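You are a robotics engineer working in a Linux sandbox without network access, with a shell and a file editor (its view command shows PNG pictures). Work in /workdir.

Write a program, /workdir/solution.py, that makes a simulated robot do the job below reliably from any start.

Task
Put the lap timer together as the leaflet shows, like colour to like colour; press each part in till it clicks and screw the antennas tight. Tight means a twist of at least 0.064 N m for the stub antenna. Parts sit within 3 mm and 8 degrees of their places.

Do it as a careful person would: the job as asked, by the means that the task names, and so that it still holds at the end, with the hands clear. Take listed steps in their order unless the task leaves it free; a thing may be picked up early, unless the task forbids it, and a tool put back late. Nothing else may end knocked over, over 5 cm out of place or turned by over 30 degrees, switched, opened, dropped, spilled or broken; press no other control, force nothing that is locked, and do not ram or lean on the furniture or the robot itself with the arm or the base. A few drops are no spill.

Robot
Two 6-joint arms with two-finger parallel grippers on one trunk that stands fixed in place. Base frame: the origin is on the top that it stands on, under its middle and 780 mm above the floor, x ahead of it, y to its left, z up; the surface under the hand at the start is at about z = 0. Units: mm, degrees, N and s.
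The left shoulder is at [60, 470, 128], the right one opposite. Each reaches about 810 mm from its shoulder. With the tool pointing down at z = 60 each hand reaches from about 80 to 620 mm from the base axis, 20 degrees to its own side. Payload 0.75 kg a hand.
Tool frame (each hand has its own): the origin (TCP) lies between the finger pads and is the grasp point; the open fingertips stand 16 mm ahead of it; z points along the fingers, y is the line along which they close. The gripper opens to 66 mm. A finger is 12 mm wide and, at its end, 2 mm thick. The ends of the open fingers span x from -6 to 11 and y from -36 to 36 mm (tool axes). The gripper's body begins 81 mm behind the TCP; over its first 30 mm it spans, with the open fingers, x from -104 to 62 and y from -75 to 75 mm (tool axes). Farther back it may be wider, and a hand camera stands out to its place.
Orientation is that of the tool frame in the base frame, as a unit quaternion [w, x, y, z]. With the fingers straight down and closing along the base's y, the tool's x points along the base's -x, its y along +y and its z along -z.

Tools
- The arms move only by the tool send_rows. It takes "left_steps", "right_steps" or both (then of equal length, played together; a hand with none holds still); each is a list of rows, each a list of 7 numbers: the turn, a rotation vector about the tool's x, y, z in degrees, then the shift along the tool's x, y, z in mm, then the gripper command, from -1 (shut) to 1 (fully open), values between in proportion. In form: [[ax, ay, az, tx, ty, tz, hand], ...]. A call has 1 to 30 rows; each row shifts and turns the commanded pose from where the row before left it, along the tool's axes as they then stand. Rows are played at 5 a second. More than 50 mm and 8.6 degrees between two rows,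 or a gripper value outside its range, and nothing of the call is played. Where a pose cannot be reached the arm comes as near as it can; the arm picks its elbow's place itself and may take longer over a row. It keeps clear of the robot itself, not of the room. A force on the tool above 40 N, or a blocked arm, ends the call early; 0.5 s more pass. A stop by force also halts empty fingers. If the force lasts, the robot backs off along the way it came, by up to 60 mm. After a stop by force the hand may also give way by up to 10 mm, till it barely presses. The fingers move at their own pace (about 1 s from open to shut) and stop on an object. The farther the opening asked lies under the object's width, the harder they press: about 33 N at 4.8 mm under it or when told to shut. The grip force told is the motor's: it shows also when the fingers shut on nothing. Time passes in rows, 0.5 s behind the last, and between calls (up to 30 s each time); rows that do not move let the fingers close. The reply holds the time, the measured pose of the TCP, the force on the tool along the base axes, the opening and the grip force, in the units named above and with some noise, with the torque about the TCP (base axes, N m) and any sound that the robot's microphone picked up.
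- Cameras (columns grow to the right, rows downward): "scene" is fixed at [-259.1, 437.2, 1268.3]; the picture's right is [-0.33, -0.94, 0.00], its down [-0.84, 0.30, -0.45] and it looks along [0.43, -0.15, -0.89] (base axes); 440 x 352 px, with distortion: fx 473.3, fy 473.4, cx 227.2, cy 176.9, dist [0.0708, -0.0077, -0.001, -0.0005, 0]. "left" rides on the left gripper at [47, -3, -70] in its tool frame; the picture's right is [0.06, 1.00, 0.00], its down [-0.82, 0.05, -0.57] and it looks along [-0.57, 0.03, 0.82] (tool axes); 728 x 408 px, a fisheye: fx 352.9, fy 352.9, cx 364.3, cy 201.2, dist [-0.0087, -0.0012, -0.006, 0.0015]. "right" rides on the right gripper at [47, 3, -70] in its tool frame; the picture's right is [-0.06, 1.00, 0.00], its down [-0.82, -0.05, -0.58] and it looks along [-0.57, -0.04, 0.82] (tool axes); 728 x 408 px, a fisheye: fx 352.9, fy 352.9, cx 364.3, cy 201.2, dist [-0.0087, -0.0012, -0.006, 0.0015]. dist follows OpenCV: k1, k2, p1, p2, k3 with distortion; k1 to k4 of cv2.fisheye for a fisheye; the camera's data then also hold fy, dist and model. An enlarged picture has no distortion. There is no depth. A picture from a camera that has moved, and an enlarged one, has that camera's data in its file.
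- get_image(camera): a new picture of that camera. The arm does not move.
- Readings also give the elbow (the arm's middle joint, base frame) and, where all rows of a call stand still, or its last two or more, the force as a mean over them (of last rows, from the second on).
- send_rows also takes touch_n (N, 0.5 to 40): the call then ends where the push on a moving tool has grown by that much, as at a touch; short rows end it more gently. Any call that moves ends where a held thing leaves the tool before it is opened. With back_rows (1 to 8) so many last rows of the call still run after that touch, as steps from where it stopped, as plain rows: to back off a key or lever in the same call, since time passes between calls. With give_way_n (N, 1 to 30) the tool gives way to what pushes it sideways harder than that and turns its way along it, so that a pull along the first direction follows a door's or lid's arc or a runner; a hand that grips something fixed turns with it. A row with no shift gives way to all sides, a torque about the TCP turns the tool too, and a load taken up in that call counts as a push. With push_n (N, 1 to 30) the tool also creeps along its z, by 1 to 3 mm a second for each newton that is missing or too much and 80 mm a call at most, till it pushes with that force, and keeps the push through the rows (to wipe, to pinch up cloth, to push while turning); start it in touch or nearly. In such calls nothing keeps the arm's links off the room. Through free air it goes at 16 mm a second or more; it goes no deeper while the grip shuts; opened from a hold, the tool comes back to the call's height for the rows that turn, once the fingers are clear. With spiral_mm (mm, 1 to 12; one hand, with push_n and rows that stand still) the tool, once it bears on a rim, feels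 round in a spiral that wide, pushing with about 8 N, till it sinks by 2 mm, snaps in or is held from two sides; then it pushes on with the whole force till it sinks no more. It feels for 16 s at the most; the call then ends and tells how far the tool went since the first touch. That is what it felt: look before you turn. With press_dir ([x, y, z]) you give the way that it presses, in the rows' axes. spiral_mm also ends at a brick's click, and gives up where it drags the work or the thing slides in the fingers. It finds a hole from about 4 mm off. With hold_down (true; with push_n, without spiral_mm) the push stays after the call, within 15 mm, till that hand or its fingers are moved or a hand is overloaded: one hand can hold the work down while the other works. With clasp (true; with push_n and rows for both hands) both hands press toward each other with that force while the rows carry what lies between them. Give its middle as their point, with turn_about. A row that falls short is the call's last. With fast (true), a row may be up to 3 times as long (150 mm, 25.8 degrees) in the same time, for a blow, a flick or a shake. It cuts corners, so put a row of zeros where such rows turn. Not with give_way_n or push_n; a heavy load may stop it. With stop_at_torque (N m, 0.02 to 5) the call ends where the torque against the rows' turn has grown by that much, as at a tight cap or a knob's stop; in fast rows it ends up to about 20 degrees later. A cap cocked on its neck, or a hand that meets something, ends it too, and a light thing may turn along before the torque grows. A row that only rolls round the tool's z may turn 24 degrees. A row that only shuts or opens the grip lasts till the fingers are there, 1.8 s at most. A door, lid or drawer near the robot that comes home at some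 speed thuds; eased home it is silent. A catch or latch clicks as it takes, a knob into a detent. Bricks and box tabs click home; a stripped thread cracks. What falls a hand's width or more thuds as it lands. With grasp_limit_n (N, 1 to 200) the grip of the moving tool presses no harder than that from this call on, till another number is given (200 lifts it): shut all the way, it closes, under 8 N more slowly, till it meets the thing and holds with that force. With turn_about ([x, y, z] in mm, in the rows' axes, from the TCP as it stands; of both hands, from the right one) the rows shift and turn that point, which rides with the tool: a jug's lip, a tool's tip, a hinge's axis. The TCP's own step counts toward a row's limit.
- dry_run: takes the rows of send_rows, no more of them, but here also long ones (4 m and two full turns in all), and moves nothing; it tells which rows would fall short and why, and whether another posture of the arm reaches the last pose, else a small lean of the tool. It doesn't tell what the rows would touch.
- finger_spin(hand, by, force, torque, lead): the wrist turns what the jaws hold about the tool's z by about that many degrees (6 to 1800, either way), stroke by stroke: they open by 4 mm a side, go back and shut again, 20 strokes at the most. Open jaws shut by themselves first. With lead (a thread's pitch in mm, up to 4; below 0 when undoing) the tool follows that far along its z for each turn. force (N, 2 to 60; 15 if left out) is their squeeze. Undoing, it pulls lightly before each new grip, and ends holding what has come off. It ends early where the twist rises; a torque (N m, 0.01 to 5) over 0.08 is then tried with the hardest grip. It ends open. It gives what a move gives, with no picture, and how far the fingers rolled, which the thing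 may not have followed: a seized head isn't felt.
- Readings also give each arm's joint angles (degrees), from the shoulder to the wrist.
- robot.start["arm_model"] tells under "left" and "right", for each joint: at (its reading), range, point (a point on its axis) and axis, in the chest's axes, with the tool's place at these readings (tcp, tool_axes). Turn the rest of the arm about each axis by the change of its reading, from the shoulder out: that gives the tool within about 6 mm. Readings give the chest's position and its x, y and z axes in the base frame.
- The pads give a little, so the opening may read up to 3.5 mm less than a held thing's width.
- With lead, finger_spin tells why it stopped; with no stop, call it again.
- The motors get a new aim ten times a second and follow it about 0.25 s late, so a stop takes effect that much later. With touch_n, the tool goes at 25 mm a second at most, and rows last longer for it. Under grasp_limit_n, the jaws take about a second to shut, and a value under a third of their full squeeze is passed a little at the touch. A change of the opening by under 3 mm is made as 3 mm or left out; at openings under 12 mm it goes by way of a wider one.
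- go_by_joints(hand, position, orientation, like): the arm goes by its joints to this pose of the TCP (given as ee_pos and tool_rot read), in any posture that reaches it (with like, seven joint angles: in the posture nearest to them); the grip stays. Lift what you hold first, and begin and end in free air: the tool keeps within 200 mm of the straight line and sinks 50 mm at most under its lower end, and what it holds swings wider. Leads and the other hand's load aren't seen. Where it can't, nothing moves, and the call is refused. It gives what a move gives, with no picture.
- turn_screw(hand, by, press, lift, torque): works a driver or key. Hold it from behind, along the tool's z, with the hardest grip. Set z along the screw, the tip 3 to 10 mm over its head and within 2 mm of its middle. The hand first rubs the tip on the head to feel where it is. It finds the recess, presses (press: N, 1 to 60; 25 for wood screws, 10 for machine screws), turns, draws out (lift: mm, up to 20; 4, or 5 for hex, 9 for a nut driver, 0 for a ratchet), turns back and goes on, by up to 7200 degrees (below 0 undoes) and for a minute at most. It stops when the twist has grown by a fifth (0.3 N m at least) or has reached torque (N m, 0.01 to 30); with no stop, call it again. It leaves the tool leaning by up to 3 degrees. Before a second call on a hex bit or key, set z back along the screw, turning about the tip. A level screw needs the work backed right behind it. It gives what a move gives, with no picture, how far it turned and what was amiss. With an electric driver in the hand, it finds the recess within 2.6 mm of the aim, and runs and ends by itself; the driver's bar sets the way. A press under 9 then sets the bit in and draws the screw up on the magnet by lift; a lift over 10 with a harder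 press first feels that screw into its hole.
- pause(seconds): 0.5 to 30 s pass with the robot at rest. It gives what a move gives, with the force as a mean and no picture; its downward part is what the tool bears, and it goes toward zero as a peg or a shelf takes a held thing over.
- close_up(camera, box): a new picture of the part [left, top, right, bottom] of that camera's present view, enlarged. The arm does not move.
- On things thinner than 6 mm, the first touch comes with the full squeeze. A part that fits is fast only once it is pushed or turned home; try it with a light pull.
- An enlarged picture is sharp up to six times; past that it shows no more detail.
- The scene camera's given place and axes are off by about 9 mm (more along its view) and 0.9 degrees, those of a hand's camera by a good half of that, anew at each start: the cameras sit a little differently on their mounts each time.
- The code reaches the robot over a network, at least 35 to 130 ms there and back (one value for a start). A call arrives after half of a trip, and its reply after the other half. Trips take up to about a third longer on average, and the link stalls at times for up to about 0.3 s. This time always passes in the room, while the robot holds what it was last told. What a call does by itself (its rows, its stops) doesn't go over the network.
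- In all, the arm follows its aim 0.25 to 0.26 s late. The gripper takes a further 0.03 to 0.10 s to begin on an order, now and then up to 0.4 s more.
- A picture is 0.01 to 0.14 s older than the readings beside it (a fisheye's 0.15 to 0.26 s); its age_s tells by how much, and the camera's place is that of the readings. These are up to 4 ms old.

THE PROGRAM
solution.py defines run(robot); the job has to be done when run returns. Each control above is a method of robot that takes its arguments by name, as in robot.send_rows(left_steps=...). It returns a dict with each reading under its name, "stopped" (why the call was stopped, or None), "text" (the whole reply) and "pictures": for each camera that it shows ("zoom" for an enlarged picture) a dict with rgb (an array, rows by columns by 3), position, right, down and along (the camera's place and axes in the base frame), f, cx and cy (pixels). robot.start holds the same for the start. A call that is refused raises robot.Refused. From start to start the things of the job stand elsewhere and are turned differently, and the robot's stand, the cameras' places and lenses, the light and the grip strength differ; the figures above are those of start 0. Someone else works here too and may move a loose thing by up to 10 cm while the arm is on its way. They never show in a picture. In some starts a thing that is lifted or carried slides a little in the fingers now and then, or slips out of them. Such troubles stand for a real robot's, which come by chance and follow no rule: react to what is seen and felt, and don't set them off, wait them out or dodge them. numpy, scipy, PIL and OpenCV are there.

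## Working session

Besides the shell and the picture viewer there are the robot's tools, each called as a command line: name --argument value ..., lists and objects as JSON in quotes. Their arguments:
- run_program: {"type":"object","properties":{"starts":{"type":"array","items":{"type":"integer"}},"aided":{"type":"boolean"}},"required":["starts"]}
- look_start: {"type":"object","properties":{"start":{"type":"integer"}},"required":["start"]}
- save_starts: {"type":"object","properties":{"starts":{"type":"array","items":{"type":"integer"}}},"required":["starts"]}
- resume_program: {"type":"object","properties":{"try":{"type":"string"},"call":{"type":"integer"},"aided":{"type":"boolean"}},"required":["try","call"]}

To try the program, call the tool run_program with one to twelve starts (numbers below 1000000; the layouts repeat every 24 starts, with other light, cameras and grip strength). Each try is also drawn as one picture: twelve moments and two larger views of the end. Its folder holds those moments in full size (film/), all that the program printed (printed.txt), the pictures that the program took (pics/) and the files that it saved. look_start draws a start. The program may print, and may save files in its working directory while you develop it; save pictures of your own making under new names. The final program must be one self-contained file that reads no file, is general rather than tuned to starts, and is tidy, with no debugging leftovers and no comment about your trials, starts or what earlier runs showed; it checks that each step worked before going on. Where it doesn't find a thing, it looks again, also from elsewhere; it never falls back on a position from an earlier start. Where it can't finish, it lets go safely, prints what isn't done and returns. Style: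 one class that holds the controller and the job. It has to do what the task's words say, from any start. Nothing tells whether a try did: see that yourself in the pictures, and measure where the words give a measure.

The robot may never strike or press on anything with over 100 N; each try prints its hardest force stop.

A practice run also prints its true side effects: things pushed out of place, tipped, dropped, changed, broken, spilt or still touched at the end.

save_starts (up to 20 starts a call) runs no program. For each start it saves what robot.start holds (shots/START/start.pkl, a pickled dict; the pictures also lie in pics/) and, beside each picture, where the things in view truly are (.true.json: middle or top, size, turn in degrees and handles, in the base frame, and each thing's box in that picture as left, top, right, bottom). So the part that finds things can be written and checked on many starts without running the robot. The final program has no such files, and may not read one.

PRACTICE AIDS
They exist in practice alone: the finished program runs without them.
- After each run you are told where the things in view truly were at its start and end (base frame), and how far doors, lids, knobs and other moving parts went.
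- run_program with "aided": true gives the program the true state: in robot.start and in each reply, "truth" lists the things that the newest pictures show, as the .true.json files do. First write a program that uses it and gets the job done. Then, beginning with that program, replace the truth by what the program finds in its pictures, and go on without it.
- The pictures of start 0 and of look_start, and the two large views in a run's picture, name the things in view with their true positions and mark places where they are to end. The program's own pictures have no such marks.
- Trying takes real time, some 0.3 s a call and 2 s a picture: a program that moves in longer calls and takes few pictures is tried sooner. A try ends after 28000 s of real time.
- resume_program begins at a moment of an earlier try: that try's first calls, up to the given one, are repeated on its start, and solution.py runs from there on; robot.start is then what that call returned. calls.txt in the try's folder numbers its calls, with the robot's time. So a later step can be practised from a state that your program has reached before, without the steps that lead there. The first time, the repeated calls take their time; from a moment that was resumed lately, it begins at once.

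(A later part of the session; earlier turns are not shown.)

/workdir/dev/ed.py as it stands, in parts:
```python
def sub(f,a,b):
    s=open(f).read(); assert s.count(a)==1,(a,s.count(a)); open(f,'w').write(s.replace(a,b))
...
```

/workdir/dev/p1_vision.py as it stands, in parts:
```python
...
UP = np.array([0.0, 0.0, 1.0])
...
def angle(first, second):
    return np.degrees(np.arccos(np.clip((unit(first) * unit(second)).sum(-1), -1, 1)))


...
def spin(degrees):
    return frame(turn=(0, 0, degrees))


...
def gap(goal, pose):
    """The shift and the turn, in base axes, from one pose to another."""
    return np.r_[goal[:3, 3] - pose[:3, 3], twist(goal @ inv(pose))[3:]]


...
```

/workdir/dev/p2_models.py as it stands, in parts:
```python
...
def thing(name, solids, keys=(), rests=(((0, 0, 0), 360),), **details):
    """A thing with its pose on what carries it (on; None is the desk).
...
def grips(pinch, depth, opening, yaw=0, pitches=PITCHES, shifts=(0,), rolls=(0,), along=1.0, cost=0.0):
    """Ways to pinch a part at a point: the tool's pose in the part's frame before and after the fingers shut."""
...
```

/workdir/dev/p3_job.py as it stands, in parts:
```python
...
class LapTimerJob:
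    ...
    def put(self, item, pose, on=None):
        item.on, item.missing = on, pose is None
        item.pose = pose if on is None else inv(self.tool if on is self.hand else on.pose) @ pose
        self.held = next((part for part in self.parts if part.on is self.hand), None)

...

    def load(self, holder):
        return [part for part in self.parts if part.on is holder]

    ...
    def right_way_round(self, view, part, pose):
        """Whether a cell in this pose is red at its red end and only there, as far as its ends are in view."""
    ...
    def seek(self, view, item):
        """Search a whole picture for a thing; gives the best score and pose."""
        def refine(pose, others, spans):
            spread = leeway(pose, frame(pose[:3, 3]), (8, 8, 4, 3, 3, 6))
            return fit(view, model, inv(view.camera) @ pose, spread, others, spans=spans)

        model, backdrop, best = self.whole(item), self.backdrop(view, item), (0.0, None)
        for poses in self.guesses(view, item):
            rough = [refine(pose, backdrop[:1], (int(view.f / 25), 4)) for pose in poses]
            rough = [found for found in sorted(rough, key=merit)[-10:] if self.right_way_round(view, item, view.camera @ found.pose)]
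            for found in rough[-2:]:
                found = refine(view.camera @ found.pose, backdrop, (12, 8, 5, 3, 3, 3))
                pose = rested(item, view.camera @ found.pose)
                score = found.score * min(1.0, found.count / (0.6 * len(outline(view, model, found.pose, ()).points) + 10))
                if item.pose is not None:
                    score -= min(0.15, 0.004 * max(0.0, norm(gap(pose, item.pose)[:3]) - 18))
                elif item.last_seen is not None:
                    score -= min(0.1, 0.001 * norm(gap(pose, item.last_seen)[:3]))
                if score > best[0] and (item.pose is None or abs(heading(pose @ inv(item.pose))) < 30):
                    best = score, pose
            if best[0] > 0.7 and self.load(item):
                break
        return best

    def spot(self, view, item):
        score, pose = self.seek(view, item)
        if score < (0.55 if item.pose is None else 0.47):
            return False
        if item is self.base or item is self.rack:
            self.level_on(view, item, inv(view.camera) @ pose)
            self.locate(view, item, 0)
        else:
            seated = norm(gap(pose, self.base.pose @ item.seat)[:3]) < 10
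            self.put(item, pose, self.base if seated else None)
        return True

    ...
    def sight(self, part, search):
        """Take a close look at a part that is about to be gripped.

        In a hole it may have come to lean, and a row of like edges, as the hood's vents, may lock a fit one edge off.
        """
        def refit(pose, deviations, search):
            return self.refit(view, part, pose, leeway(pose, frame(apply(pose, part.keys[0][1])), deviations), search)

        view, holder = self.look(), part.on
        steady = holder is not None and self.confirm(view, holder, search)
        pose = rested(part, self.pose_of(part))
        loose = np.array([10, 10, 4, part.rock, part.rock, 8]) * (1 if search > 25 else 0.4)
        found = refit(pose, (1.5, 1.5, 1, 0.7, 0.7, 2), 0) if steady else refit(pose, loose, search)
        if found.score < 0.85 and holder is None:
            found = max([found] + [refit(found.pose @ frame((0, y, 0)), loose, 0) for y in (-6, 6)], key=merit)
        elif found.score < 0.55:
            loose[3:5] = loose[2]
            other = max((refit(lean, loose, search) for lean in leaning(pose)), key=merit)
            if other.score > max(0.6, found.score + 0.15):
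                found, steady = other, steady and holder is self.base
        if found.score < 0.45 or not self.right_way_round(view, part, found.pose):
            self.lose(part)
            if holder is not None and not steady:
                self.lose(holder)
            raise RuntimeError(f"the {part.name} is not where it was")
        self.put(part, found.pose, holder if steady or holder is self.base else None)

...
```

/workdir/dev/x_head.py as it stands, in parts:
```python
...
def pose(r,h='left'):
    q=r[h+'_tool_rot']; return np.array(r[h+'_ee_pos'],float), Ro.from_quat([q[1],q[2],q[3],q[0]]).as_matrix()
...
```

```bash
cd /workdir/dev && cat p2_models.py; cat dbg.py x2.py ed.py
```

```text
# The hand and the things of the job

SLOTS = dict(red=57, yellow=19, green=-19, blue=-57)
RACK_SLOTS = dict(yellow=69, blue=23, red=-23, green=-69)
POSTS = ((66, 69), (22, 23), (-22, -23), (-66, -69))
HOLDERS = (39, -39)
AIMS = ((0, 0), (0, 0), (-0.7, 0), (0.7, 0), (0, 0.7), (0, -0.7), (1, 1), (-1, -1), (1, -1), (-1, 1))
PITCHES = (0, 12, -12, 24, -24, 35, -35, 45, -45)


def finger_solids(width):
    """The two fingers, in the tool's frame; only their ends count in a fit."""
    tip = [(x, y, 16) for x in (8.9, -1.1) for y in (-0.1, 1.6)]
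    middle = [(x, y, -20) for x in (16, -14.1) for y in (3.5, 17.8)]
    root = [(x, y, z) for x in (24, -26) for y in (7, 29) for z in (-52, -73)]
    return [(np.array([(x, side * (width / 2 + y), z) for x, y, z in points]), "black", weight)
            for side in (-1, 1) for points, weight in ((tip + middle, 1), (middle + root, 0))]


@lru_cache
def hand_points(width):
    """Points on the whole hand, in the tool's frame."""
    body = (block(-2, 0, 66, 152, -110, -73), block(51, 0, 22, 44, -92, -70), block(-75, 0, 80, 44, -143, -97))
    return skin(shape(finger_solids(width) + [(points, "black", 0) for points in body]))


def thing(name, solids, keys=(), rests=(((0, 0, 0), 360),), **details):
    """A thing with its pose on what carries it (on; None is the desk).

    keys are the colour, middle and area of patches to spot it by. rests are the turns in which it can lie, each with
    the span of headings that look different; it may rock by some degrees from them. A round thing has an axis.
    berth is the extra room that the hand leaves to a thing whose place is only roughly known.
    A part is looked at from its stations and then goes in along its path, shifted by one of its aims; these count
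    from the mouth of its seat, which lies by entry above the seat.
    """
    model = shape(solids)
    rests = [(lifted(frame(turn=turn), -apply(frame(turn=turn), model.points)[:, 2].min()), span) for turn, span in rests]
    usual = dict(name=name, model=model, keys=list(keys), rests=rests, rock=4, axis=None, berth=0, cradle=None,
                 pose=None, on=None, missing=True, last_seen=None, seen_close=None, tried=[], done=False,
                 box=NEAR, stations=((0, 0, 30), (0, 0, 14), (0, 0, 7)), path=(frame((0, 0, 1.5)), frame((0, 0, -3.5))),
                 aims=AIMS, slop=2.5, feet=[(0, 0, 0)], threaded=False)
    return SimpleNamespace(**{**usual, **details})


def rested(part, pose):
    """The pose of a part; where it cannot rock, a tilt near that of one of its rests is taken to be just that."""
    tilt = angle(pose[:3, 2], UP)
    change = min((angle(rest[:3, 2], UP) - tilt for rest, _ in part.rests), key=abs)
    if part.rock > 1 or abs(change) > 8:
        return pose
    middle = apply(pose, part.keys[0][1])
    return frame(middle, change * unit(np.cross(UP, pose[:3, 2]))) @ frame(-middle) @ pose


def grips(pinch, depth, opening, yaw=0, pitches=PITCHES, shifts=(0,), rolls=(0,), along=1.0, cost=0.0):
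    """Ways to pinch a part at a point: the tool's pose in the part's frame before and after the fingers shut."""
    def tool(flip, pitch, shift, roll):
        offset = (-along, shift, -depth - 0.02 * abs(shift * roll))
        return frame(pinch, (0, 0, yaw + flip)) @ DOWN @ frame(turn=(roll, pitch, 0)) @ frame(offset)
    return [SimpleNamespace(open=tool(flip, pitch, shift, roll), shut=tool(flip, pitch, 0, 0),
                            opening=min(66, opening + 2 * abs(shift)),
                            cost=cost + 0.05 * pitch ** 2 + 0.05 * shift ** 2 + 0.3 * roll ** 2)
            for flip, pitch, shift, roll in product((0, 180), pitches, shifts, rolls)]


def timer_base():
    """The base has its origin on the desk under its middle, and x towards the antenna posts."""
    solids = [(block(0.5, 0, 148.6, 172, 3, 10, 5, 0.85), "grey", 0.3),
              (block(59.4, 0, 30.8, 172, 10, 26.8, 5, 0.85), "grey", 0.5),
              (block(-17.3, 0, 104, 163, 10, 12.9), "board", 0),
              (block(-14.6, 27, 10.1, 58.6, 12.9, 20.35, 0.4, 0.4), "white", 1),
              (block(-14.6, 19, 3.45, 36.5, 20.33, 20.37), "hole", 1),
              (block(-14.6, 47, 3.45, 12.5, 20.33, 20.37), "hole", 1),
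              (lathe(-13.6, -51, [(10, 12.9), (10, 19.25)]), "white", 1),
              (lathe(-13.6, -51, [(4.35, 19.23), (4.35, 19.27)]), "hole", 1)]
    solids += [(block(x, 0, 3, 166, 10, 16.5), "grey", 0) for x in (-69.8, 35.2)]
    solids += [(block(-17.3, y, 108, 3, 10, 16.5), "grey", 0) for y in (-81.5, 81.5)]
    for colour, y in SLOTS.items():
        solids += [(block(18.4, y, 10.1, 24.5, 12.9, 20.35, 0.4, 0.4), colour, 1),
                   (block(18.4, y, 3.48, 18.5, 20.33, 20.37), "hole", 1)]
    for y, _ in POSTS:
        solids += [(lathe(62.45, y, [(4.7, 26.8), (4.7, 28.45)], 12), "gold", 0.5),
                   (lathe(62.45, y, [(3, 28.45), (3, 35), (2, 36)], 12), "gold", 1)]
    for y in HOLDERS:
        solids += [(block(-51.5, y, 24.8, 71.8, 12.9, 14.55), "black", 0),
                   (block(-51.5, y - 34.5, 24.8, 2.8, 14.55, 28.65, 0.4, 0.4), "red", 1),
                   (block(-51.5, y + 34.5, 24.8, 2.8, 14.55, 28.65), "black", 0)]
        solids += [(block(-51.5, y + at, a, b, 14.55, 14.6), "white", 1)
                   for at, a, b in ((-13.85, 1.8, 8.5), (-13.85, 8.5, 1.8), (14.05, 1.8, 10))]
    base = thing("base", solids, [("blue", (18.4, SLOTS["blue"], 19), 300)])
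    base.rests = [(frame(), 360)]
    return base


def parts_rack():
    holes = [lathe(79.5, y, [(6.9, 13.98), (6.9, 14.02)]) for _, y in POSTS] + [block(-32, 42, 4, 54, 13.98, 14.02)]
    holes += [block(-79, y, 4, 19.3, 13.98, 14.02) for y in RACK_SLOTS.values()]
    return thing("rack", [(block(0, 0, 199.7, 189.8, 0, 14, 6, 0.8), "rack", 0.2)] + [(hole, "hole", 0.6) for hole in holes])


def leaflet():
    """The standing leaflet has its origin under the middle of its front foot."""
    wedge = np.array([(x, y, z) for x, z in ((0, 0), (134, 265), (193, 0)) for y in (-210, 210)])
    return thing("leaflet", [(wedge, "white", 0)], berth=12)


def wall():
    return thing("wall", [(block(100, 0, 200, 2400, 0, 900), "white", 0)], berth=7)


def card(colour):
    """A receiver card; like the other upright parts, it has its origin at the end that goes in."""
    solids = [(np.vstack([block(0, 0, 8.7, 25.8, 31, 39, 1, 1), block(0, 0, 6.7, 23.8, 30, 31)]), colour, 0.35),
              (block(0, 0, 2.8, 25.7, 9, 30), colour, 1), (block(0, 0, 9, 19.6, 12.2, 29.4, 0.3, 0.3), "silver", 1),
              (block(0, 0, 2.8, 18, 0, 9), colour, 0.5)]
    return thing(f"{colour} card", solids, [(colour, (0, 0, 35), 300)], [((0, 90, 0), 360), ((90, 0, 0), 360)],
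                 turns=[spin(0), spin(180)], grips=grips((0, 0, 35), 8, 42), size=26,
                 seat=frame((18.4, SLOTS[colour], 11.35)), entry=9, push=18, cradle=frame((-79, RACK_SLOTS[colour], 5)))


def processor():
    solids = [(block(0, 0, 2.8, 57.7, 9, 37.7), "pcb", 1), (block(-2.9, 11, 5.75, 25.9, 12, 34.5), "black", 0.25),
              (block(-2, -16.1, 4, 15.5, 22, 34), "silver", 0.5),
              (block(0, -8, 2.8, 36, 0, 9), "gold", 0), (block(0, 20, 2.8, 12, 0, 9), "gold", 0)]
    return thing("processor", solids, [("pcb", (0, 0, 24), 1000)], [((0, 90, 0), 360), ((0, -90, 0), 360)],
                 turns=[spin(0)], grips=grips((0, 0, 32), 9, 66), size=58,
                 seat=frame((-14.6, 27, 11.35)), entry=9, push=20, cradle=frame((-32, 42, 5)))


def beeper():
    """The beeper stands on its pin, leans or lies. It hardly shows against the board, so it is first held over the desk."""
    solids = [(lathe(0, 0, [(11, 9), (11, 21), (10.2, 22)]), "black", 1),
              (lathe(0, 0, [(3.2, 0), (4, 1), (4, 9)]), "black", 0.6), (lathe(0, 0, [(1.4, 21.98), (1.4, 22.02)], 12), "vent", 2.5)]
    ways = grips((0, 0, 16), 10, 42, pitches=range(-108, 109, 12))
    ways += grips((0, 0, 16), 12, 31, pitches=range(-108, 109, 12), cost=25)
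    return thing("beeper", solids, [("black", (0, 0, 15), 520)], [((0, 0, 0), 1), ((0, 51, 0), 360), ((0, 90, 0), 360)],
                 axis=2, rock=1, stations=((0, -80, 40), (0, 0, 30), (0, 0, 14), (0, 0, 7)),
                 turns=[spin(a) for a in range(0, 360, 15)], grips=ways, size=22,
                 seat=frame((-13.6, -51, 10.25)), entry=9, push=20)


def cell(y):
    """A cell has its origin in its middle, and its red end towards -y. It is slid in aslant, against the black plate."""
    solids = moved([(lathe(0, 0, [(9, -22.3), (9, 31.8), (8.3, 32.5)]), "purple", 1),
                    (lathe(0, 0, [(8.2, -32.5), (9.1, -31.6), (9.1, -22.3)]), "red", 1)], frame(turn=(-90, 0, 0)))
    path = [frame((0, along, height), (tilt, 0, 0)) for along, height, tilt in ((-2, 5, -8), (-2, -0.5, -8), (4, -0.5, -8), (4, -6, 0))]
    ways = [way for at in (0, 13, -13, 25, -25) for depth, opening, cost in ((11, 40, 0), (13, 27, 25))
            for way in grips((0, at, 0), depth, opening, 90, cost=cost + 100 * abs(at))]
    return thing("cell", solids, [("purple", (0, 4.5, 0), 1000)], axis=1, path=path, feet=[(0, -32, 0), (0, 32, 0)],
                 turns=[frame(turn=(0, a, 0)) for a in range(-40, 41, 8)], grips=ways, size=18,
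                 seat=frame((-51.5, y, 23.55)), entry=14, push=26)


def hood():
    """The hood hides the base from the camera, so it is first held to one side. It goes on corner first."""
    solids = [(block(0, 0, 114, 172, 0, 46.5, 4.2, 1.8), "cream", 1), (block(0, 0, 15, 63.4, 46.5, 64, 2.8, 1.8), "orange", 1)]
    solids += [(block(0, side * y, 58.5, 1.9, 46.48, 46.52), "hole", 1) for side in (-1, 1) for y in range(48, 73, 6)]
    ways = grips((0, 0, 57), 9, 40, 90, (0, 10, -10), (0, 10, -10, 19, -19), (0, 7, -7))
    path = [frame(spot, (2, -3, 0)) for spot in ((-6, -4.5, 8), (-6, -4.5, 0.7), (3.5, 3.5, 0.7))] + [frame((2.5, 2.5, -4.5))]
    return thing("hood", solids, [("orange", (0, 0, 60), 1300)], [((0, 0, 0), 180)], box=WIDE,
                 stations=((-85, -30, 56), (-5, 0, 52), (-5, 0, 8), (-8, 0, 8)), path=path, aims=((0, 0), (0, 2.5), (0, -2.5)), slop=7,
                 turns=[spin(0), spin(180)], grips=ways, size=16, seat=frame((-17.3, 0, 10.5)), entry=6, push=28)


def antenna(y, rack_y):
    solids = [(lathe(0, 0, [(4.95, 34), (8.05, 38.5), (8.05, 65.8), (6.07, 70)]), "black", 1),
              (lathe(0, 0, [(5.25, 11.3), (4.95, 34)]), "black", 1), (lathe(0, 0, [(6.4, 0), (6.4, 10.8)]), "brass", 1),
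              (lathe(0, 0, [(6.4, 10.8), (6.1, 11.3)]), "gold", 0.5)]
    keys = [("black", (0, 0, 46), 700), ("gold", (0, 0, 5.5), 110)]
    ways = grips((0, 0, 60), 8, 34, along=0) + grips((0, 0, 52), 11, 28, pitches=(60, -60, 75, -75, 90, -90), along=0)
    return thing("antenna", solids, keys, [((0, 88, 0), 360), ((0, 0, 0), 1)], axis=2,
                 turns=[spin(a) for a in range(0, 360, 15)], grips=ways, size=16,
                 seat=frame((62.45, y, 28.2)), entry=7.8, push=4, threaded=True, cradle=frame((79.5, rack_y, 4.5)))


import pickle,time as _time,traceback
np.set_printoptions(precision=1,suppress=True,linewidth=200)
_KNOWN=('time','left_mean','hardest','stops so','left_ee','left_tool','left_force','left_torque','left_width','left_grip','left_joint ','left_elbow','right','chest','left joints allow')
_out=open('dbg.txt','w',buffering=1)
def say(*a): print(*a,file=_out)
_wall={}; _t0=_time.time(); _fit=fit; _last=[None]; _all=[]
def fit(*a,**k):
    _last[0]=_fit(*a,**k); _all.append(_last[0]); return _last[0]
class Spy:
    def __init__(s,r): s.r=r; s.start=r.start; s.Refused=r.Refused; s.n=0; s.pic=None
    def __getattr__(s,k):
        def f(**kw):
            s.n+=1; t=_time.time(); o=getattr(s.r,k)(**kw); _wall[k]=_wall.get(k,0)+_time.time()-t
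            if k=='close_up': s.pic=o['pictures']['zoom']
            elif k not in('dry_run','get_image'):
                e=[l for l in o['text'].split('\n') if not l.startswith(_KNOWN)]
                if e: say('   ! call',s.n,str(e).replace('; the commanded pose is now the measured one','').replace('the left tool went since the first touch','went').replace(' (left hand)','').replace("the force on the tool changed by as much as was asked; the commanded pose now lies on the row's line, as far along as the tool got",'touch').replace('it sank and bears again, or is held from two sides','sank'))
            return o
        return f
class D(LapTimerJob):
    def __init__(s,robot,run=None,call=0):
        import os
        s.log=[]; s.touch=False; spy=Spy(robot)
        if run:
            p='/workdir/runs/'+run+'/start.pkl'
            spy.start=pickle.load(open(p if os.path.exists(p) else '/workdir/shots/%s/start.pkl'%run.split('start')[1],'rb'))
        pickle.dump(dict(spy.start),open('start.pkl','wb'))
        super().__init__(spy)
        if run: s.take_readings(robot.start); s.resume(run,call)
    def state(s,t=''):
        r=s.reply; say('  ',t,'#%d'%s.robot.n,'t',r['time'],'tool',twist(s.tool@DOWN),'F',r.get('left_mean force',r['left_force']),'T',r['left_torque'],'w',r['left_width'],'elb',r['left_elbow'][1])
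    def look(s,box=NEAR):
        v=super().look(box); p=dict(s.robot.pic); p['rgb']=cv2.imencode('.jpg',p['rgb'][...,::-1],[1,97])[1]
        s.log.append(dict(pic=p,hold=s.hold,call=s.robot.n,read=s.read,lean=s.lean,rise=s.rise,mount=s.mount,gain=s.gain,width=s.width,q=s.reply['left_joint angles'],
            things=[(t.name,s.pose_of(t),'hand' if t.on is s.hand else t.on and t.on.name) for t in [s.base,s.rack,*s.parts,*s.room]]))
        return v
    def calibrate_mount(s):
        m=s.mount; o=super().calibrate_mount(); say('mount %.2f'%_last[0].score,twist(s.mount@inv(m))); return o
    def locate(s,v,h,*a,**k):
        del _all[:]; o=super().locate(v,h,*a,**k); say('    p%d'%(len(s.log)-1),h.name,'%.2f %d'%(o,_last[0].count),twist(h.pose)[[0,1,5]],'lean',s.lean[:2],'rise %.1f'%s.rise,'' if len(_all)==1 else 'multi %.2f'%_all[0].score,'' if o>0.4 else 'FAILED'); return o
    def seek(s,v,i):
        t=_time.time(); o=super().seek(v,i); say('    p%d seek'%(len(s.log)-1),i.name,'%.2f'%o[0],None if o[1] is None else twist(o[1]),'%.0fs'%(_time.time()-t)); return o
    def sight(s,p,*a):
        s.rf=[]
        try: super().sight(p,*a)
        finally: say('    p%d sight'%(len(s.log)-1),' '.join('%.2f/%d'%(f.score,f.count) for f in s.rf[:1]+sorted(s.rf[1:],key=lambda f:-f.score)[:1]),None if p.pose is None else twist(p.pose))
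    rf=[]
    def refit(s,*a):
        f=super().refit(*a); s.rf.append(f); return f
    def check_hold(s,v):
        h=s.hold; del _all[:]; o=super().check_hold(v); s.hs='%.2f %.2f/%d'%(_all[0].score,max(f.score for f in _all),len(_all))+(' SLID'+str(twist(inv(PINCH)@s.hold@inv(h)@PINCH)) if s.hold is not h else '')
        if not o: say('       held',s.hs,'FAILED')
        return o
    def check_seat(s,p):
        o=super().check_seat(p); say('    seat %.2f %d'%(_last[0].score,_last[0].count),twist(p.pose),'off %.1f'%o); return o
    def stroke(s,*a):
        o=super().stroke(*a); say('    stroke',a[1:],'%.0f'%o[0],o[1],'w',s.sw,'T',s.st,twist(s.tool@DOWN)[:5]); return o
    def roll(s,*a,**k):
        o=super().roll(*a,**k); s.st=s.reply['left_torque']; s.sw=s.width; return o
    def move(s,g,*a,**k):
        if k.get('touching') and not s.touch: say('      peck from',(inv(s.mouth())@s.pose_of(s.held))[:3,3],'#%d'%s.robot.n)
        s.touch=k.get('touching')
        r0,q0,sl,J=s.read,s.reply['left_joint angles'],s.slack.copy(),s.jacobian(); s.sent=[]
        super().move(g,*a,**k); s.moves.append(dict(call=s.robot.n,r0=r0,r1=s.read,q0=q0,q1=s.reply['left_joint angles'],slack=sl,J=J,goal=s.within_reach(s.levelled(g,-1)),touch=bool(s.touch),F=s.reply['left_force'],held=s.held and s.held.name)); s.forces.append((s.reply['left_force'][2],bool(s.touch),s.robot.n))
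        if s.bears() and not s.touch: say('      BEARS',s.reply['left_force'],'#%d'%s.robot.n)
    forces=[]; moves=[]
    def reach_round(s,p,g):
        try: super().reach_round(p,g)
        finally:
            if p.pose is not None: say('    reached',twist(inv(s.tool)@s.pose_of(p)@g)[:3])
    def press_home(s,p):
        say('PRESS HOME'); super().press_home(p)
    def set_down(s):
        say('SET DOWN'); super().set_down()
    def gauge(s,*a,**k):
        o=super().gauge(*a,**k); h=s.held; say('       held',s.hs,twist(DOWN@h.pose),'miss',(inv(s.mouth())@s.pose_of(h))[:3,3],'h %.1f'%o[1]); return o
    def choose_grip(s,p,*a,**k):
        t=_time.time(); g=super().choose_grip(p,*a,**k); say('   grip cost %.0f'%g.cost,'SHOVE %d'%g.shove[1,3] if not g.opening else 'DETOUR' if g.detour else '','tool',twist(s.pose_of(p)@g.open@DOWN),'open',g.opening,'%.1fs'%(_time.time()-t)); return g
    def travel(s,g,*a,**k):
        t=_time.time(); o=super().travel(g,*a,**k); s.state('travelled %.0fs'%(_time.time()-t)); return o
    def set_grip(s,w,force=200):
        super().set_grip(w,force)
        if w==0 and force==200: s.state('grip'); 
    def push(s,*a,**k):
        s.state('before'); o=super().push(*a,**k); s.state('pushed'); return o
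    def install(s,p):
        say('=====',p.name,'#%d'%s.robot.n,'p%d'%len(s.log))
        try: return super().install(p)
        except RuntimeError as e: say('TROUBLE',e); raise
    def survey(s):
        super().survey(); say('room',[twist(t.pose)[[0,1,5]] for t in s.room[1:]])
    def truth(s,name):
        return [(t['centre'],t['yaw'],t['tilt'],t['foot_top_z']) for t in s.robot.get_image(camera='left').get('truth',[]) if name in t['name']]
    def go(s,f):
        try: f()
        except Exception: say(traceback.format_exc()); print(traceback.format_exc()[-150:])
        finally: pickle.dump(s.log,open('log.pkl','wb')); pickle.dump(s.moves,open('moves.pkl','wb')); say('FZ',np.percentile([f[0] for f in s.forces if not f[1]] or [0],(0,1,50,95,99,100))); say('WALL %.0f'%(_time.time()-_t0),{k:round(v) for k,v in _wall.items()},'cpu %.0f'%_time.process_time(),'calls',s.robot.n,'pics',len(s.log),'t',s.reply['time'])
    def resume(s,run,call):
        log=pickle.load(open('/workdir/runs/'+run+'/log.pkl','rb')); k=max(i for i,l in enumerate(log) if l['call']<=call); l=log[k]; n=log[min(k+1,len(log)-1)]
        s.robot.n=call; s.lean,s.rise,s.mount,s.gain,s.hold=n['lean'],n['rise'],l['mount'],l['gain'],n['hold']; s.levels=[(s.read,s.lean,s.rise)]
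        now=s.read; s.read=n['read']
        for it,(name,p,on) in zip([s.base,s.rack,*s.parts,*s.room],n['things']):
            s.put(it,p,dict(hand=s.hand,base=s.base,rack=s.rack).get(on) if p is not None else None); it.done=on=='base' and not it.threaded; it.seen_close=p
        s.read=now; s.grip=-1.0 if s.held else s.width/33-1
def run(robot):
    j=D(robot); j.go(j.run)
def sub(f,a,b):
    s=open(f).read(); assert s.count(a)==1,(a,s.count(a)); open(f,'w').write(s.replace(a,b))
def method(name,text,f='p3_job.py'):
    """replace a whole method (or function when text is not indented)"""
    import re
    s=open(f).read(); ind='    ' if text.startswith('    ') or not text else ''
    m=re.search(r'^'+ind+r'def '+name+r'\(.*?(?=\n\n+'+ind+r'[^ \n]|\n\n\n|\Z)',s,re.S|re.M); assert m,name
    open(f,'w').write(s[:m.start()]+text.rstrip('\n')+s[m.end():] if text else s[:m.start()]+s[m.end()+2:])
```

```bash
cd /workdir/dev && cat p1_vision.py
```

```text
"""Puts the lap timer together with the left arm, guided by its hand camera.

Every thing is described by a few convex solids. Their outlines are fitted to the edges in the hand camera's
pictures, which gives the fingers, the part and its place in one and the same picture, whatever the arm's own errors.
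"""
from functools import lru_cache
from itertools import product
from types import SimpleNamespace

import cv2
import numpy as np
from numpy.linalg import inv, norm
from scipy.spatial import ConvexHull
from scipy.spatial.transform import Rotation

COLOURS = dict(red=(165, 40, 38), yellow=(195, 155, 35), green=(50, 130, 60), blue=(42, 72, 150),
               white=(190, 185, 180), grey=(105, 105, 106), board=(36, 48, 38), black=(30, 28, 27),
               hole=(22, 20, 18), gold=(165, 125, 50), wood=(140, 116, 88), rack=(122, 94, 58),
               silver=(165, 152, 138), pcb=(36, 92, 54), purple=(112, 55, 150), orange=(175, 72, 28),
               cream=(160, 152, 142), brass=(85, 62, 25), vent=(8, 8, 8))
OPPONENT = np.array([[0.35, 0.35, 0.35], [0.71, -0.71, 0.0], [0.41, 0.41, -0.82]], np.float32)
NEAR, WIDE = [174, 0, 554, 380], [64, 0, 664, 408]
DOWN = np.diag([-1.0, 1.0, -1.0, 1.0])
UP = np.array([0.0, 0.0, 1.0])


# Geometry

def frame(position=(0, 0, 0), turn=(0, 0, 0)):
    """A 4 x 4 pose from a position and a rotation vector in degrees or a rotation matrix."""
    pose = np.eye(4)
    turn = np.asarray(turn, float)
    pose[:3, :3] = turn if turn.ndim == 2 else Rotation.from_rotvec(turn, degrees=True).as_matrix()
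    pose[:3, 3] = position
    return pose


def twist(pose):
    """Position and rotation vector (degrees) of a pose, as six numbers."""
    return np.r_[pose[:3, 3], Rotation.from_matrix(pose[:3, :3]).as_rotvec(degrees=True)]


def apply(pose, points):
    return np.asarray(points, float) @ pose[:3, :3].T + pose[:3, 3]


def unit(vectors):
    return vectors / (norm(vectors, axis=-1, keepdims=True) + 1e-12)


def angle(first, second):
    return np.degrees(np.arccos(np.clip((unit(first) * unit(second)).sum(-1), -1, 1)))


def wrap(degrees):
    return (degrees + 180) % 360 - 180


def spin(degrees):
    return frame(turn=(0, 0, degrees))


def lifted(pose, height):
    return frame((0, 0, height)) @ pose


def backed(pose, distance):
    return pose @ frame((0, 0, -distance))


def gap(goal, pose):
    """The shift and the turn, in base axes, from one pose to another."""
    return np.r_[goal[:3, 3] - pose[:3, 3], twist(goal @ inv(pose))[3:]]


def shifted(pose, change):
    """A pose after a shift and a turn about its own origin, both in base axes."""
    return frame(pose[:3, 3] + change[:3], (frame(turn=change[3:]) @ pose)[:3, :3])


def leaning(pose):
    """A pose, and the same leant to each side, as a part leans in a loose hole."""
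    sides = [apply(spin(yaw), (1, 0, 0)) for yaw in range(0, 360, 30)]
    return [pose] + [shifted(pose, np.r_[0, 0, 0, lean * side]) for lean, pitch in ((11, 2), (22, 1)) for side in sides[::pitch]]


def plumb(axis):
    """The shortest turn, as a rotation vector in degrees, from straight up to an axis."""
    return unit(np.cross(UP, axis)) * angle(UP, axis)


def heading(pose):
    """The turn about the vertical that is left when a pose's z is set upright."""
    return twist(frame(turn=-plumb(pose[:3, 2])) @ pose)[5]


def leeway(pose, pivot, deviations):
    """Covariance, in a pose's own axes, of shifts along and turns about the axes of a pivot pose."""
    pivot = inv(pose) @ pivot
    axes = pivot[:3, :3]
    lever = np.block([[axes, np.radians(np.cross(pivot[:3, 3], axes.T)).T], [np.zeros((3, 3)), axes]]) * deviations
    return lever @ lever.T


def block(x, y, size_x, size_y, bottom, top, corner=0.0, bevel=0.0):
    """Corner points of an upright box with rounded corners and a bevelled top."""
    angles = np.radians([0, 30, 60, 90] if corner > 2 else [0, 90] if corner else [45])
    levels = [(bottom, 0), (top - bevel, 0), (top, bevel)] if bevel else [(bottom, 0), (top, 0)]
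    return np.array([(x + i * (size_x / 2 - corner - inset + corner * np.cos(a)),
                      y + j * (size_y / 2 - corner - inset + corner * np.sin(a)), z)
                     for z, inset in levels for i in (-1, 1) for j in (-1, 1) for a in angles])


def lathe(x, y, profile, sides=24):
    """Points of an upright round body, from (radius, height) pairs."""
    angles = np.arange(sides) * 2 * np.pi / sides
    return np.array([(x + r * np.cos(a), y + r * np.sin(a), z) for r, z in profile for a in angles])


def moved(solids, pose):
    return [(apply(pose, points), colour, weight) for points, colour, weight in solids]


def shape(solids):
    """Edges and planes of convex solids, each given as (points, colour, weight of its outline in a fit)."""
    ends, normals, owner, planes, first, count = [], [], [], [], [], 0
    for index, (points, _, _) in enumerate(solids):
        hull = ConvexHull(points)
        faces = hull.equations
        for face, (corners, neighbours) in enumerate(zip(hull.simplices, hull.neighbors)):
            for k, other in enumerate(neighbours):
                if other > face and faces[face, :3] @ faces[other, :3] < 0.9999:
                    ends.append((count + corners[k - 1], count + corners[k - 2]))
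                    normals.append((faces[face, :3], faces[other, :3]))
                    owner.append(index)
        first.append(len(planes))
        planes.extend(np.unique(faces.round(5), axis=0))
        count += len(points)
    return SimpleNamespace(solids=solids, points=np.vstack([s[0] for s in solids]), ends=np.array(ends),
                           normals=np.array(normals), owner=np.array(owner), planes=np.array(planes, np.float32),
                           first=np.array(first), colours=np.array([COLOURS[s[1]] for s in solids], float),
                           weights=np.array([s[2] for s in solids], float))


def skin(model):
    """Points along a model's edges and, wider apart, on its faces."""
    def thinned(points, pitch):
        return points[np.unique((points / pitch).round(), axis=0, return_index=True)[1]]

    edges = [np.linspace(a, b, 2 + int(norm(b - a) / 9)) for a, b in model.points[model.ends]]
    faces = [np.linspace(np.linspace(a, b, 14), np.linspace(a, c, 14), 14).reshape(-1, 3)
             for points, _, _ in model.solids for a, b, c in points[ConvexHull(points).simplices]]
    return np.vstack([thinned(np.vstack(edges), 2), thinned(np.vstack(faces), 14)])


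def cast(model, pose, rays):
    """Distance to the first solid along each camera ray, and which solid that is."""
    back = inv(pose)
    slope = (rays @ back[:3, :3].T).astype(np.float32) @ model.planes[:, :3].T
    slope[np.abs(slope) < 1e-9] = 1e-9
    depth = -(model.planes[:, :3] @ back[:3, 3] + model.planes[:, 3]).astype(np.float32) / slope
    enter = np.maximum.reduceat(np.where(slope < 0, depth, -1e9), model.first, axis=1)
    leave = np.minimum.reduceat(np.where(slope > 0, depth, 1e9), model.first, axis=1)
    enter = np.where((enter < leave) & (enter > 0), enter, np.inf)
    return enter.min(1), enter.argmin(1)


# Pictures

def camera_pose(picture):
    axes = Rotation.from_matrix(np.array([picture[k] for k in ("right", "down", "along")]).T).as_matrix()
    return frame(picture["position"], axes)


def white_balance(rgb):
    """The gain for each colour channel that gives the desk, the warmer of the bright areas, its usual colour."""
    pixels = rgb.reshape(-1, 3).astype(float)
    pixels = pixels[pixels.sum(1) > 0.7 * np.percentile(pixels.sum(1), 70)]
    warmth = np.clip((pixels[:, 0] - pixels[:, 2]) / pixels.sum(1) * 700 + 50, 0, 255).astype(np.uint8)
    return COLOURS["wood"] / np.median(pixels[warmth > cv2.threshold(warmth, 0, 1, cv2.THRESH_OTSU)[0]], axis=0)


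def make_view(picture, gain):
    """An undistorted picture, ready for fitting."""
    rgb = cv2.GaussianBlur((picture["rgb"] * gain).astype(np.float32), (0, 0), 0.8)
    return SimpleNamespace(tones=rgb @ OPPONENT.T, hsv=cv2.cvtColor(rgb, cv2.COLOR_RGB2HSV), f=picture["f"],
                           centre=np.array([picture["cx"], picture["cy"]]), size=np.array(rgb.shape[1::-1]))


def project(view, points):
    return points[..., :2] / np.maximum(points[..., 2:], 1.0) * view.f + view.centre


def rays_of(view, pixels):
    flat = (np.asarray(pixels, float) - view.centre) / view.f
    return unit(np.concatenate([flat, np.ones_like(flat[..., :1])], -1))


def sample(image, pixels, border=cv2.BORDER_REPLICATE):
    pixels = pixels.astype(np.float32)
    return cv2.remap(image, pixels[..., 0], pixels[..., 1], cv2.INTER_LINEAR, borderMode=border)


def blobs(view, colour):
    """Middles and areas, in pixels, of the patches of a colour. Black is taken with and without its grey sheen."""
    hue, saturation, value = cv2.split(view.hsv)
    if colour == "black":
        masks, way = [value < 52, (value < 52) | (value < 85) & (saturation < 0.27)], cv2.MORPH_OPEN
    else:
        wanted = cv2.cvtColor(np.float32([[COLOURS[colour]]]), cv2.COLOR_RGB2HSV)[0, 0, 0]
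        width, least = (11, 0.58) if wanted < 70 else (26, 0.3)
        masks, way = [(np.abs(wrap(hue - wanted)) < width) & (saturation > least) & (value > 55)], cv2.MORPH_CLOSE
    patches = []
    for mask in masks:
        _, _, stats, middles = cv2.connectedComponentsWithStats(cv2.morphologyEx(mask.astype(np.uint8), way, np.ones((5, 5))))
        patches += [(middle, area) for middle, area in zip(middles[1:], stats[1:, cv2.CC_STAT_AREA])
                    if all(norm(middle - other) > 3 for other, _ in patches)]
    return patches


def paleness(view):
    """A picture that is 1 on paper and paint, -1 on wood and 0 on anything dark."""
    _, saturation, value = cv2.split(view.hsv)
    return np.clip((0.27 - saturation) * 15, -1, 1) * (value > 60)


def outline(view, model, pose, others, count=500):
    """Visible points of a model's outlines, with their direction and the change of colour across them."""
    eye = inv(pose)[:3, 3]
    a, b = model.points[model.ends[:, 0]], model.points[model.ends[:, 1]]
    facing = np.einsum("eki,ei->ek", model.normals, eye - a) > 0
    pa, pb = apply(pose, a), apply(pose, b)
    ua, ub = project(view, pa), project(view, pb)
    keep = (facing[:, 0] != facing[:, 1]) & (model.weights[model.owner] > 0) & (pa[:, 2] > 15) & (pb[:, 2] > 15)
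    keep &= (np.maximum(ua, ub) > 0).all(1) & (np.minimum(ua, ub) < view.size).all(1)
    length = np.where(keep, np.minimum(norm(ub - ua, axis=1), 800), 0)
    total = np.cumsum(length)
    marks = np.arange(1.0, total[-1], max(2.0, total[-1] / (2 * count)))
    edge = np.searchsorted(total, marks)
    part = ((total[edge] - marks) / length[edge])[:, None]
    points = a[edge] * (1 - part) + b[edge] * part
    pixels = project(view, apply(pose, points))
    out = unit(ub - ua)[edge] @ np.array([[0, 1], [-1, 0]])
    towards = project(view, apply(pose, points + 0.1 * model.normals[edge].sum(1))) - pixels
    out *= np.sign((out * towards).sum(1))[:, None]
    inside = ((pixels > 3) & (pixels < view.size - 4)).all(1)
    edge, points, pixels, out = (v[inside] for v in (edge, points, pixels, out))
    rays = rays_of(view, np.vstack([pixels - 1.2 * out, pixels + 2.0 * out]))
    depth, solid = cast(model, pose, rays)
    colour = np.where(np.isfinite(depth)[:, None], model.colours[solid], COLOURS["wood"])
    own = np.where(np.isfinite(depth), solid, -1)
    for other, other_pose in others:
        other_depth, other_solid = cast(other, other_pose, rays)
        nearer = other_depth < depth
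        depth[nearer], colour[nearer], own[nearer] = other_depth[nearer], other.colours[other_solid[nearer]], -1
    n, solid = len(edge), model.owner[edge]
    step = (colour[n:] - colour[:n]) @ OPPONENT.T
    seen = (own[:n] == solid) & (norm(step, axis=1) > 18) & (depth[n:] > norm(points - eye, axis=1) - 2.5)
    return SimpleNamespace(points=points[seen], out=out[seen], step=step[seen], solid=solid[seen], edge=edge[seen],
                           weight=model.weights[solid[seen]], light=(colour[n:] + colour[:n])[seen] @ OPPONENT[0] / 2)


def response(change, step):
    """How well changes of colour agree with the expected steps: about 1 for a full match."""
    size = norm(step, axis=1)[:, None]
    along = np.einsum("nki,ni->nk", change, step) / size
    aside = np.sqrt(np.maximum((change ** 2).sum(2) - along ** 2, 0))
    return (along - 0.5 * aside) / (0.45 * size)


def match(view, marks, pixels, span):
    """For each outline point, the offset to the best edge within span pixels, and its strength."""
    offsets = np.arange(-span - 3, span + 4)
    profile = sample(view.tones, pixels[:, None] + offsets[:, None] * marks.out[:, None])
    shade = np.clip(marks.light / (profile[..., 0].mean(1) + 1), 1, 2)
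    strength = shade[:, None] * response(profile[:, 4:] - profile[:, :-4], marks.step)
    left, mid, right = strength[:, :-2], strength[:, 1:-1], strength[:, 2:]
    peaks = np.where((mid >= left) & (mid > right), np.clip(mid, 0, 1.5), 0)
    best = (np.sqrt(peaks) * np.exp(-0.5 * (offsets[3:-3] / span) ** 2)).argmax(1)
    rows = np.arange(len(best))
    left, mid, right, peak = (v[rows, best] for v in (left, mid, right, peaks))
    fine = np.clip(0.5 * (left - right) / np.minimum(left - 2 * mid + right, -1e-6), -0.5, 0.5)
    return offsets[3:-3][best] + fine, np.clip((peak - 0.15) / 0.35, 0, 1)


def best_shift(view, marks, pixels, span):
    """The shift in the picture that lays an outline best on the picture's edges."""
    stride = max(1, len(pixels) // 200)
    pixels, out, step = pixels[::stride], marks.out[::stride], marks.step[::stride]
    pitch = max(2.0, span / 20)
    line = np.arange(-span, span + 1, pitch)
    shifts = np.stack(np.meshgrid(line, line), -1).reshape(-1, 2)
    soft = cv2.GaussianBlur(view.tones, (0, 0), 0.5 * pitch)
    spots = pixels[:, None] + shifts
    change = sample(soft, spots + pitch * out[:, None]) - sample(soft, spots - pitch * out[:, None])
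    score = marks.weight[::stride] @ np.clip(response(change, step), 0, 1)
    return shifts[(score * (1 - 0.1 * (shifts ** 2).sum(1) / span ** 2)).argmax()]


def slopes(view, pose, points):
    """Pixel motion of model points for a shift (mm) and a turn (degrees) in the model's own axes."""
    seen = apply(pose, points)
    lens = np.zeros((len(points), 2, 3))
    lens[:, 0, 0] = lens[:, 1, 1] = view.f / seen[:, 2]
    lens[:, :, 2] = -view.f * seen[:, :2] / seen[:, 2:] ** 2
    lens = lens @ pose[:3, :3]
    return np.concatenate([lens, np.radians(np.cross(points[:, None], lens))], 2)


def fit(view, model, guess, spread, others=(), search=0, spans=(12, 8, 5, 3, 3, 3)):
    """Fit a model's pose in the camera to the picture's edges.

    spread is the covariance of the guess in the model's own axes, others are (model, pose) pairs that hide it or
    lie behind it, and search is how many pixels the guess may be off. The score is the matched share of the outline.
    """
    prior, pose = inv(spread), guess
    for turn, span in enumerate(((search,) if search else ()) + tuple(spans)):
        if turn < 3 or turn == len(spans) - 2:
            marks = outline(view, model, pose, others)
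        if len(marks.points) < 15:
            return SimpleNamespace(pose=guess, score=0.0, count=0)
        pixels = project(view, apply(pose, marks.points))
        if search and turn == 0:
            offset = marks.out @ best_shift(view, marks, pixels, span)
            strength, span = np.ones(len(offset)), 1e3
        else:
            offset, strength = match(view, marks, pixels, span)
        goal = (pixels * marks.out).sum(1) + offset
        for _ in range(3):
            miss = goal - (project(view, apply(pose, marks.points)) * marks.out).sum(1)
            rows = np.einsum("ni,nij->nj", marks.out, slopes(view, pose, marks.points))
            noise = 1.5 + 0.5 * min(span, 12)
            weight = marks.weight * strength / (1 + (miss / (0.3 * span)) ** 2) / noise ** 2
            change = np.linalg.solve(rows.T @ (rows * weight[:, None]) + prior,
                                     rows.T @ (weight * miss) - prior @ twist(inv(guess) @ pose))
            pose = pose @ frame(change[:3], change[3:])
    close = np.abs(miss) < 1 + 0.2 * view.f / apply(pose, marks.points)[:, 2]
    score = np.average(strength * close, weights=marks.weight)
    return SimpleNamespace(pose=pose, score=score, count=len(miss))


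def merit(found):
    """Ranks fits of one thing: a good match counts, and so does a long visible outline."""
    return found.score * found.count ** 0.5
```

```bash
cd /workdir/dev && cp p2_models.py old/p2_049.py && cp p3_job.py old/p3_049.py && python3 - <<'E'
from ed import *
sub('p3_job.py','''                elif item.last_seen is not None:
                    score -= min(0.1, 0.001 * norm(gap(pose, item.last_seen)[:3]))
''','''                elif item.last_seen is not None:
                    score -= min(0.1, 0.001 * norm(gap(pose, item.last_seen)[:3])) + 0.15 * self.at_seat(item, pose)
''')
sub('p3_job.py','''            seated = norm(gap(pose, self.base.pose @ item.seat)[:3]) < 10
            self.put(item, pose, self.base if seated else None)
''','''            self.put(item, pose, self.base if self.at_seat(item, pose) else None)
''')
sub('p3_job.py','''    def load(self, holder):
''','''    def at_seat(self, part, pose):
        return norm(gap(pose, self.base.pose @ part.seat)[:3]) < 10

    def load(self, holder):
''')
sub('p3_job.py','''        """Search a whole picture for a thing; gives the best score and pose."""
''','''        """Search a whole picture for a thing; gives the best score and pose. A part's bare seat looks a little like it."""
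''')
sub('p3_job.py','''        if found.score < 0.45 or not self.right_way_round(view, part, found.pose):
''','''        fallen = holder is not None and angle(found.pose[:3, 2], UP) > 35
        if found.score < 0.45 or fallen or not self.right_way_round(view, part, found.pose):
''')
E
grep -n "seek(view, item)\|seek(view, holder)\|seek(view, part)" p3_job.py; cat x6.py; cat pecks.py | head -40; cat brief.sh l.sh
```

```text
358:            better, pose = self.seek(view, holder)
425:        score, pose = self.seek(view, item)
474:                score, pose = max((self.seek(view, part) for view in views), key=lambda result: result[0])
class Drop(D):
    def line_up(s,p):
        if not any(p is q for q in s.dropped) and p.name in s.names:
            s.dropped.append(p); f=s.rng.uniform(0,0.9)**1.5
            up=lifted(s.tool,s.rng.uniform(15,45)); s.move(up)
            to=(s.base.pose@p.seat)[:3,3]-up[:3,3]; to[2]=0
            if f>0.1: s.travel(frame(f*to+(0,0,20))@up)
            say('DROP at %.2f'%f,twist(s.pose_of(p)))
            s.send([[0.]*6+[min(1,(p.size+5)/33-1)]]*3); s.set_grip(0); say('   truth',s.truth(p.name.split()[0]))
            s.check_grip()
        return super().line_up(p)
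    def run(s):
        s.park_right_arm(); s.survey()
        for k,part in enumerate(s.parts):
            for _ in range(5):
                if not part.done: s.attempt(s.install,part)
            if not part.done:
                say('GAVE UP',part.name); print('GAVE UP',part.name)
                if s.held: s.attempt(s.set_down)
        s.attempt(s.withdraw)
def run(robot):
    j=Drop(robot); j.dropped=[]; j.rng=np.random.default_rng(int(abs(robot.start['left_ee_pos'][0]*10+robot.start['right_ee_pos'][1]*1000)))
    j.names=('red card','green card','processor','beeper','hood','antenna'); j.dropped+=j.antennas[1:3]; j.go(j.run)
import sys,glob,re
for f in sorted(sum((glob.glob('/workdir/runs/%s*/dbg.txt'%a) for a in sys.argv[1:]),[])):
    out=[];name=None;tr=[]
    for l in open(f):
        if l.startswith('====='):
            n=l.split('#')[0][6:].strip()
            if n!=name or (not trouble and not detour): out.append([n,0,0])
            name=n; trouble=False; detour=False
        if 'peck from' in l: out[-1][1]+=1
        if 'TROUBLE' in l: trouble=True; out[-1][2]+=1; tr.append(l.strip()[12:])
        if 'DETOUR' in l or 'SHOVE' in l: detour=True
        if l.startswith('WALL'): w=l.split()
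    print(f.split('/')[-2],' '.join('%s%d%s'%(n[0],p,'!'*t) for n,p,t in out),'t',w[-1])
#!/bin/bash
# brief.sh DIR: one line per part
awk '/^=====/{printf "\n%s %s %s %s:",$2,$3,$4,$5} /peck from/{gsub(/.*from/,""); gsub(/#.*/,""); gsub(/ +/," "); printf " P%s",$0; pk=1; next} pk&&/held/{h=$2; gsub(/.*miss/,""); gsub(/ +/," "); printf "->%s(%s)",$0,h; pk=0} /SLID/{printf " SLID"} /snap/{printf " snap"} /FAILED/{printf " F"} /    seat/{gsub(/ +/," "); printf "%s",$0} /TROUBLE/{printf " %s",$0} /stroke/{n=$0; sub(/.*\) /,"",n); sub(/ w .*/,"",n); sub(/ False/,"",n); sub(/ True/,"T",n); printf " %s",n} /SET DOWN/{printf " SETDOWN"} /Traceback/{printf " CRASH"} /limit|blocked|leant|left the tool|slip|thud|crack/{printf " [%s]",substr($0,4,90)}' $1/dbg.txt; echo
#!/bin/bash
grep -v '^  File\|^ *[a-z~]*\^\|~~\|^Traceback\|^    \(try\|return\|self\|raise\|if \|o=\|t=\|say\|turn\)' /workdir/runs/$1*/dbg.txt | tr -s ' ' | sed 's/\[ /[/g; s/ \]/]/g' | cut -c1-${2:-170}
```

```bash
cd /workdir/dev && python3 - <<'E'
from ed import *
sub('p3_job.py','fallen = holder is not None and angle(found.pose[:3, 2], UP) > 35','fallen = holder is not None and part.cradle is not None and angle(found.pose[:3, 2], UP) > 35')
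sub('p2_models.py','''    return thing(f"{colour} card", solids, [(colour, (0, 0, 35), 300)], [((0, 90, 0), 360), ((90, 0, 0), 360)],
                 turns=[spin(0), spin(180)], grips=grips((0, 0, 35), 8, 42), size=26,''','''    ways = grips((0, 0, 35), 8, 42) + grips((0, 0, 34), 15, 38, pitches=ASLANT, along=3.9)
    return thing(f"{colour} card", solids, [(colour, (0, 0, 35), 300)], [((0, 90, 0), 360), ((90, 0, 0), 360)],
                 turns=[spin(0), spin(180)], grips=ways, size=26,''')
sub('p2_models.py','''    return thing("processor", solids, [("pcb", (0, 0, 24), 1000)], [((0, 90, 0), 360), ((0, -90, 0), 360)],
                 turns=[spin(0)], grips=grips((0, 0, 32), 9, 66), size=58,''','''    ways = grips((0, 0, 32), 9, 66) + grips((0, 0, 30), 18, 66, pitches=ASLANT, along=3.9)
    return thing("processor", solids, [("pcb", (0, 0, 24), 1000)], [((0, 90, 0), 360), ((0, -90, 0), 360)],
                 turns=[spin(0)], grips=ways, size=58,''')
sub('p2_models.py','''grips((0, 0, 52), 11, 28, pitches=(60, -60, 75, -75, 90, -90), along=0)''','''grips((0, 0, 54), 12, 30, pitches=ASLANT, along=3.9)''')
sub('p2_models.py','''PITCHES = (0, 12, -12, 24, -24, 35, -35, 45, -45)
''','''PITCHES = (0, 12, -12, 24, -24, 35, -35, 45, -45)
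ASLANT = (44, -44, 52, -52, 90, -90)
''')
E
cat t14.py; cat t35.py
```

```text
"""planner on the true layouts"""
from off import *
def world(n):
    T=truth(n); j=LapTimerJob(Fake(0,[])); g=lambda k:[t for t in T if k in t['name']]
    A=np.array([t['centre'] for t in g('antenna')])[:,:2]; d=unit(A[np.argmax(A[:,1])]-A[np.argmin(A[:,1])]); yaw=np.degrees(np.arctan2(d[1],d[0]))-90
    j.rack.pose=frame((*A.mean(0),0),(0,0,yaw))@frame((-79.5,0,0))
    j.base.pose=frame((347 if n%24 in(5,19,22) else 297,290,0))
    h=g('hood')[0]; j.hood.pose=frame((*h['centre'][:2],0),(0,0,h['yaw']-90))
    b=g('beeper')[0]; B=j.parts[5]
    B.pose=frame(b['centre'],(0,0,b['yaw']))@frame(turn=(b['tilt'],0,0))@frame((0,0,-11))
    for c,t in zip(j.parts[6:8],g('purple')):
        lean=np.degrees(np.arcsin((t['centre'][2]-9)/32.5)) if 12<t['centre'][2]<20 else 0
        c.pose=frame(t['centre'],(0,0,t['yaw']-90))@frame(turn=(lean,0,0))
        if lean and min(abs(apply(inv(j.rack.pose)@c.pose,(0,32,0))[1]),999)>abs(apply(inv(j.rack.pose)@c.pose,(0,-32,0))[1]): c.pose=frame(t['centre'],(0,0,t['yaw']-90))@frame(turn=(-lean,0,0))
    L=[t for f in glob.glob('/workdir/shots/%d/pics/*.true.json'%(n%24)) for t in (lambda T:T if isinstance(T,list) else T['things'])(json.load(open(f))) if 'leaflet' in t['name']]
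    j.wall.pose=frame((350,640,0),(0,0,90))
    if L: j.leaflet.pose=frame((*L[0]['centre'][:2],0),(0,0,wrap(2*(L[0]['yaw']-90))/2))@frame((-96,0,0))
    return j
def clear(j,part,tool,width):
    H=hand_points(round(width)); P=apply(tool,H); out=[('desk',P[:,2].min(),H[P[:,2].argmin(),2])]
    for it in j.known(part):
        d=np.maximum.reduceat(apply(inv(j.pose_of(it)),P)@it.model.planes[:,:3].T+it.model.planes[:,3],it.model.first,axis=1).min(1)
        out.append((it.name[:4],d.min(),H[d.argmin(),2]))
    return ' '.join('%s %.1f@%d'%o for o in sorted(out,key=lambda o:o[1])[:3] if o[1]<9)
if __name__=='__main__':
  print(len(hand_points(40)))
  for n in map(int,sys.argv[1:]) if sys.argv[1:] else range(24):
    j=world(n)
    for k,p in enumerate(j.parts):
        t=time.time(); g=j.choose_grip(p); dt=time.time()-t; tool=j.pose_of(p)@g.open
        if g.cost>12 or dt>3: print(n,p.name[:8],'cost %.0f'%g.cost,'SHOVE %d'%g.shove[1,3] if not g.opening else 'DETOUR' if g.detour else '',twist(tool@DOWN).round().astype(int).tolist(),'open',g.opening,'|',clear(j,p,tool,g.opening),'%.1fs'%dt,flush=True)
        j.put(p,j.base.pose@p.seat,j.base)
from t14 import *
rng=np.random.default_rng(int(sys.argv[1]))
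def dist(j,p,pose):
    P=apply(pose,skin(p.model)); best=99
    for it in j.known(p):
        Q=P[P[:,2]>15] if (it is j.rack and pose[2,3]>19) else P
        d=np.maximum.reduceat(apply(inv(j.pose_of(it)),Q)@it.model.planes[:,:3].T+it.model.planes[:,3],it.model.first,axis=1).min()
        if not(it is j.rack and pose[2,3]>19): best=min(best,d)
    return best
for n in range(int(sys.argv[1]),24,2):
    j=world(n); out=[]
    for k,p in enumerate(j.parts[:9]):
        if k>=5:
            home=p.pose; cs=[]
            for m in range(4):
                for _ in range(200):
                    pose=home if m==0 else frame(home[:3,3]+apply(spin(rng.uniform(0,360)),(rng.uniform(30,100),0,0)),(spin(rng.uniform(-90,90))@home)[:3,:3])
                    on=np.abs(apply(inv(j.rack.pose),pose[:3,3])[:2]).max()<70
                    if m==0 or dist(j,p,pose)>(10 if k<8 else 2) and (on or home[2,3]<19) and norm(pose[:2,3]-j.shoulder[:2])<680: break
                else: continue
                j.put(p,pose)
                try: g=j.choose_grip(p); c='%.0f%s'%(g.cost,'S' if not g.opening else 'D' if g.detour else '')
                except RuntimeError: c='FAIL'; g=None
                cs.append(c+('' if g and g.cost<500 else '@%d,%d,%d'%(*pose[:2,3],heading(pose))))
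            out.append(p.name[0]+' '+' '.join(cs))
        j.put(p,j.base.pose@p.seat,j.base)
    print(n,' | '.join(out),flush=True)
```

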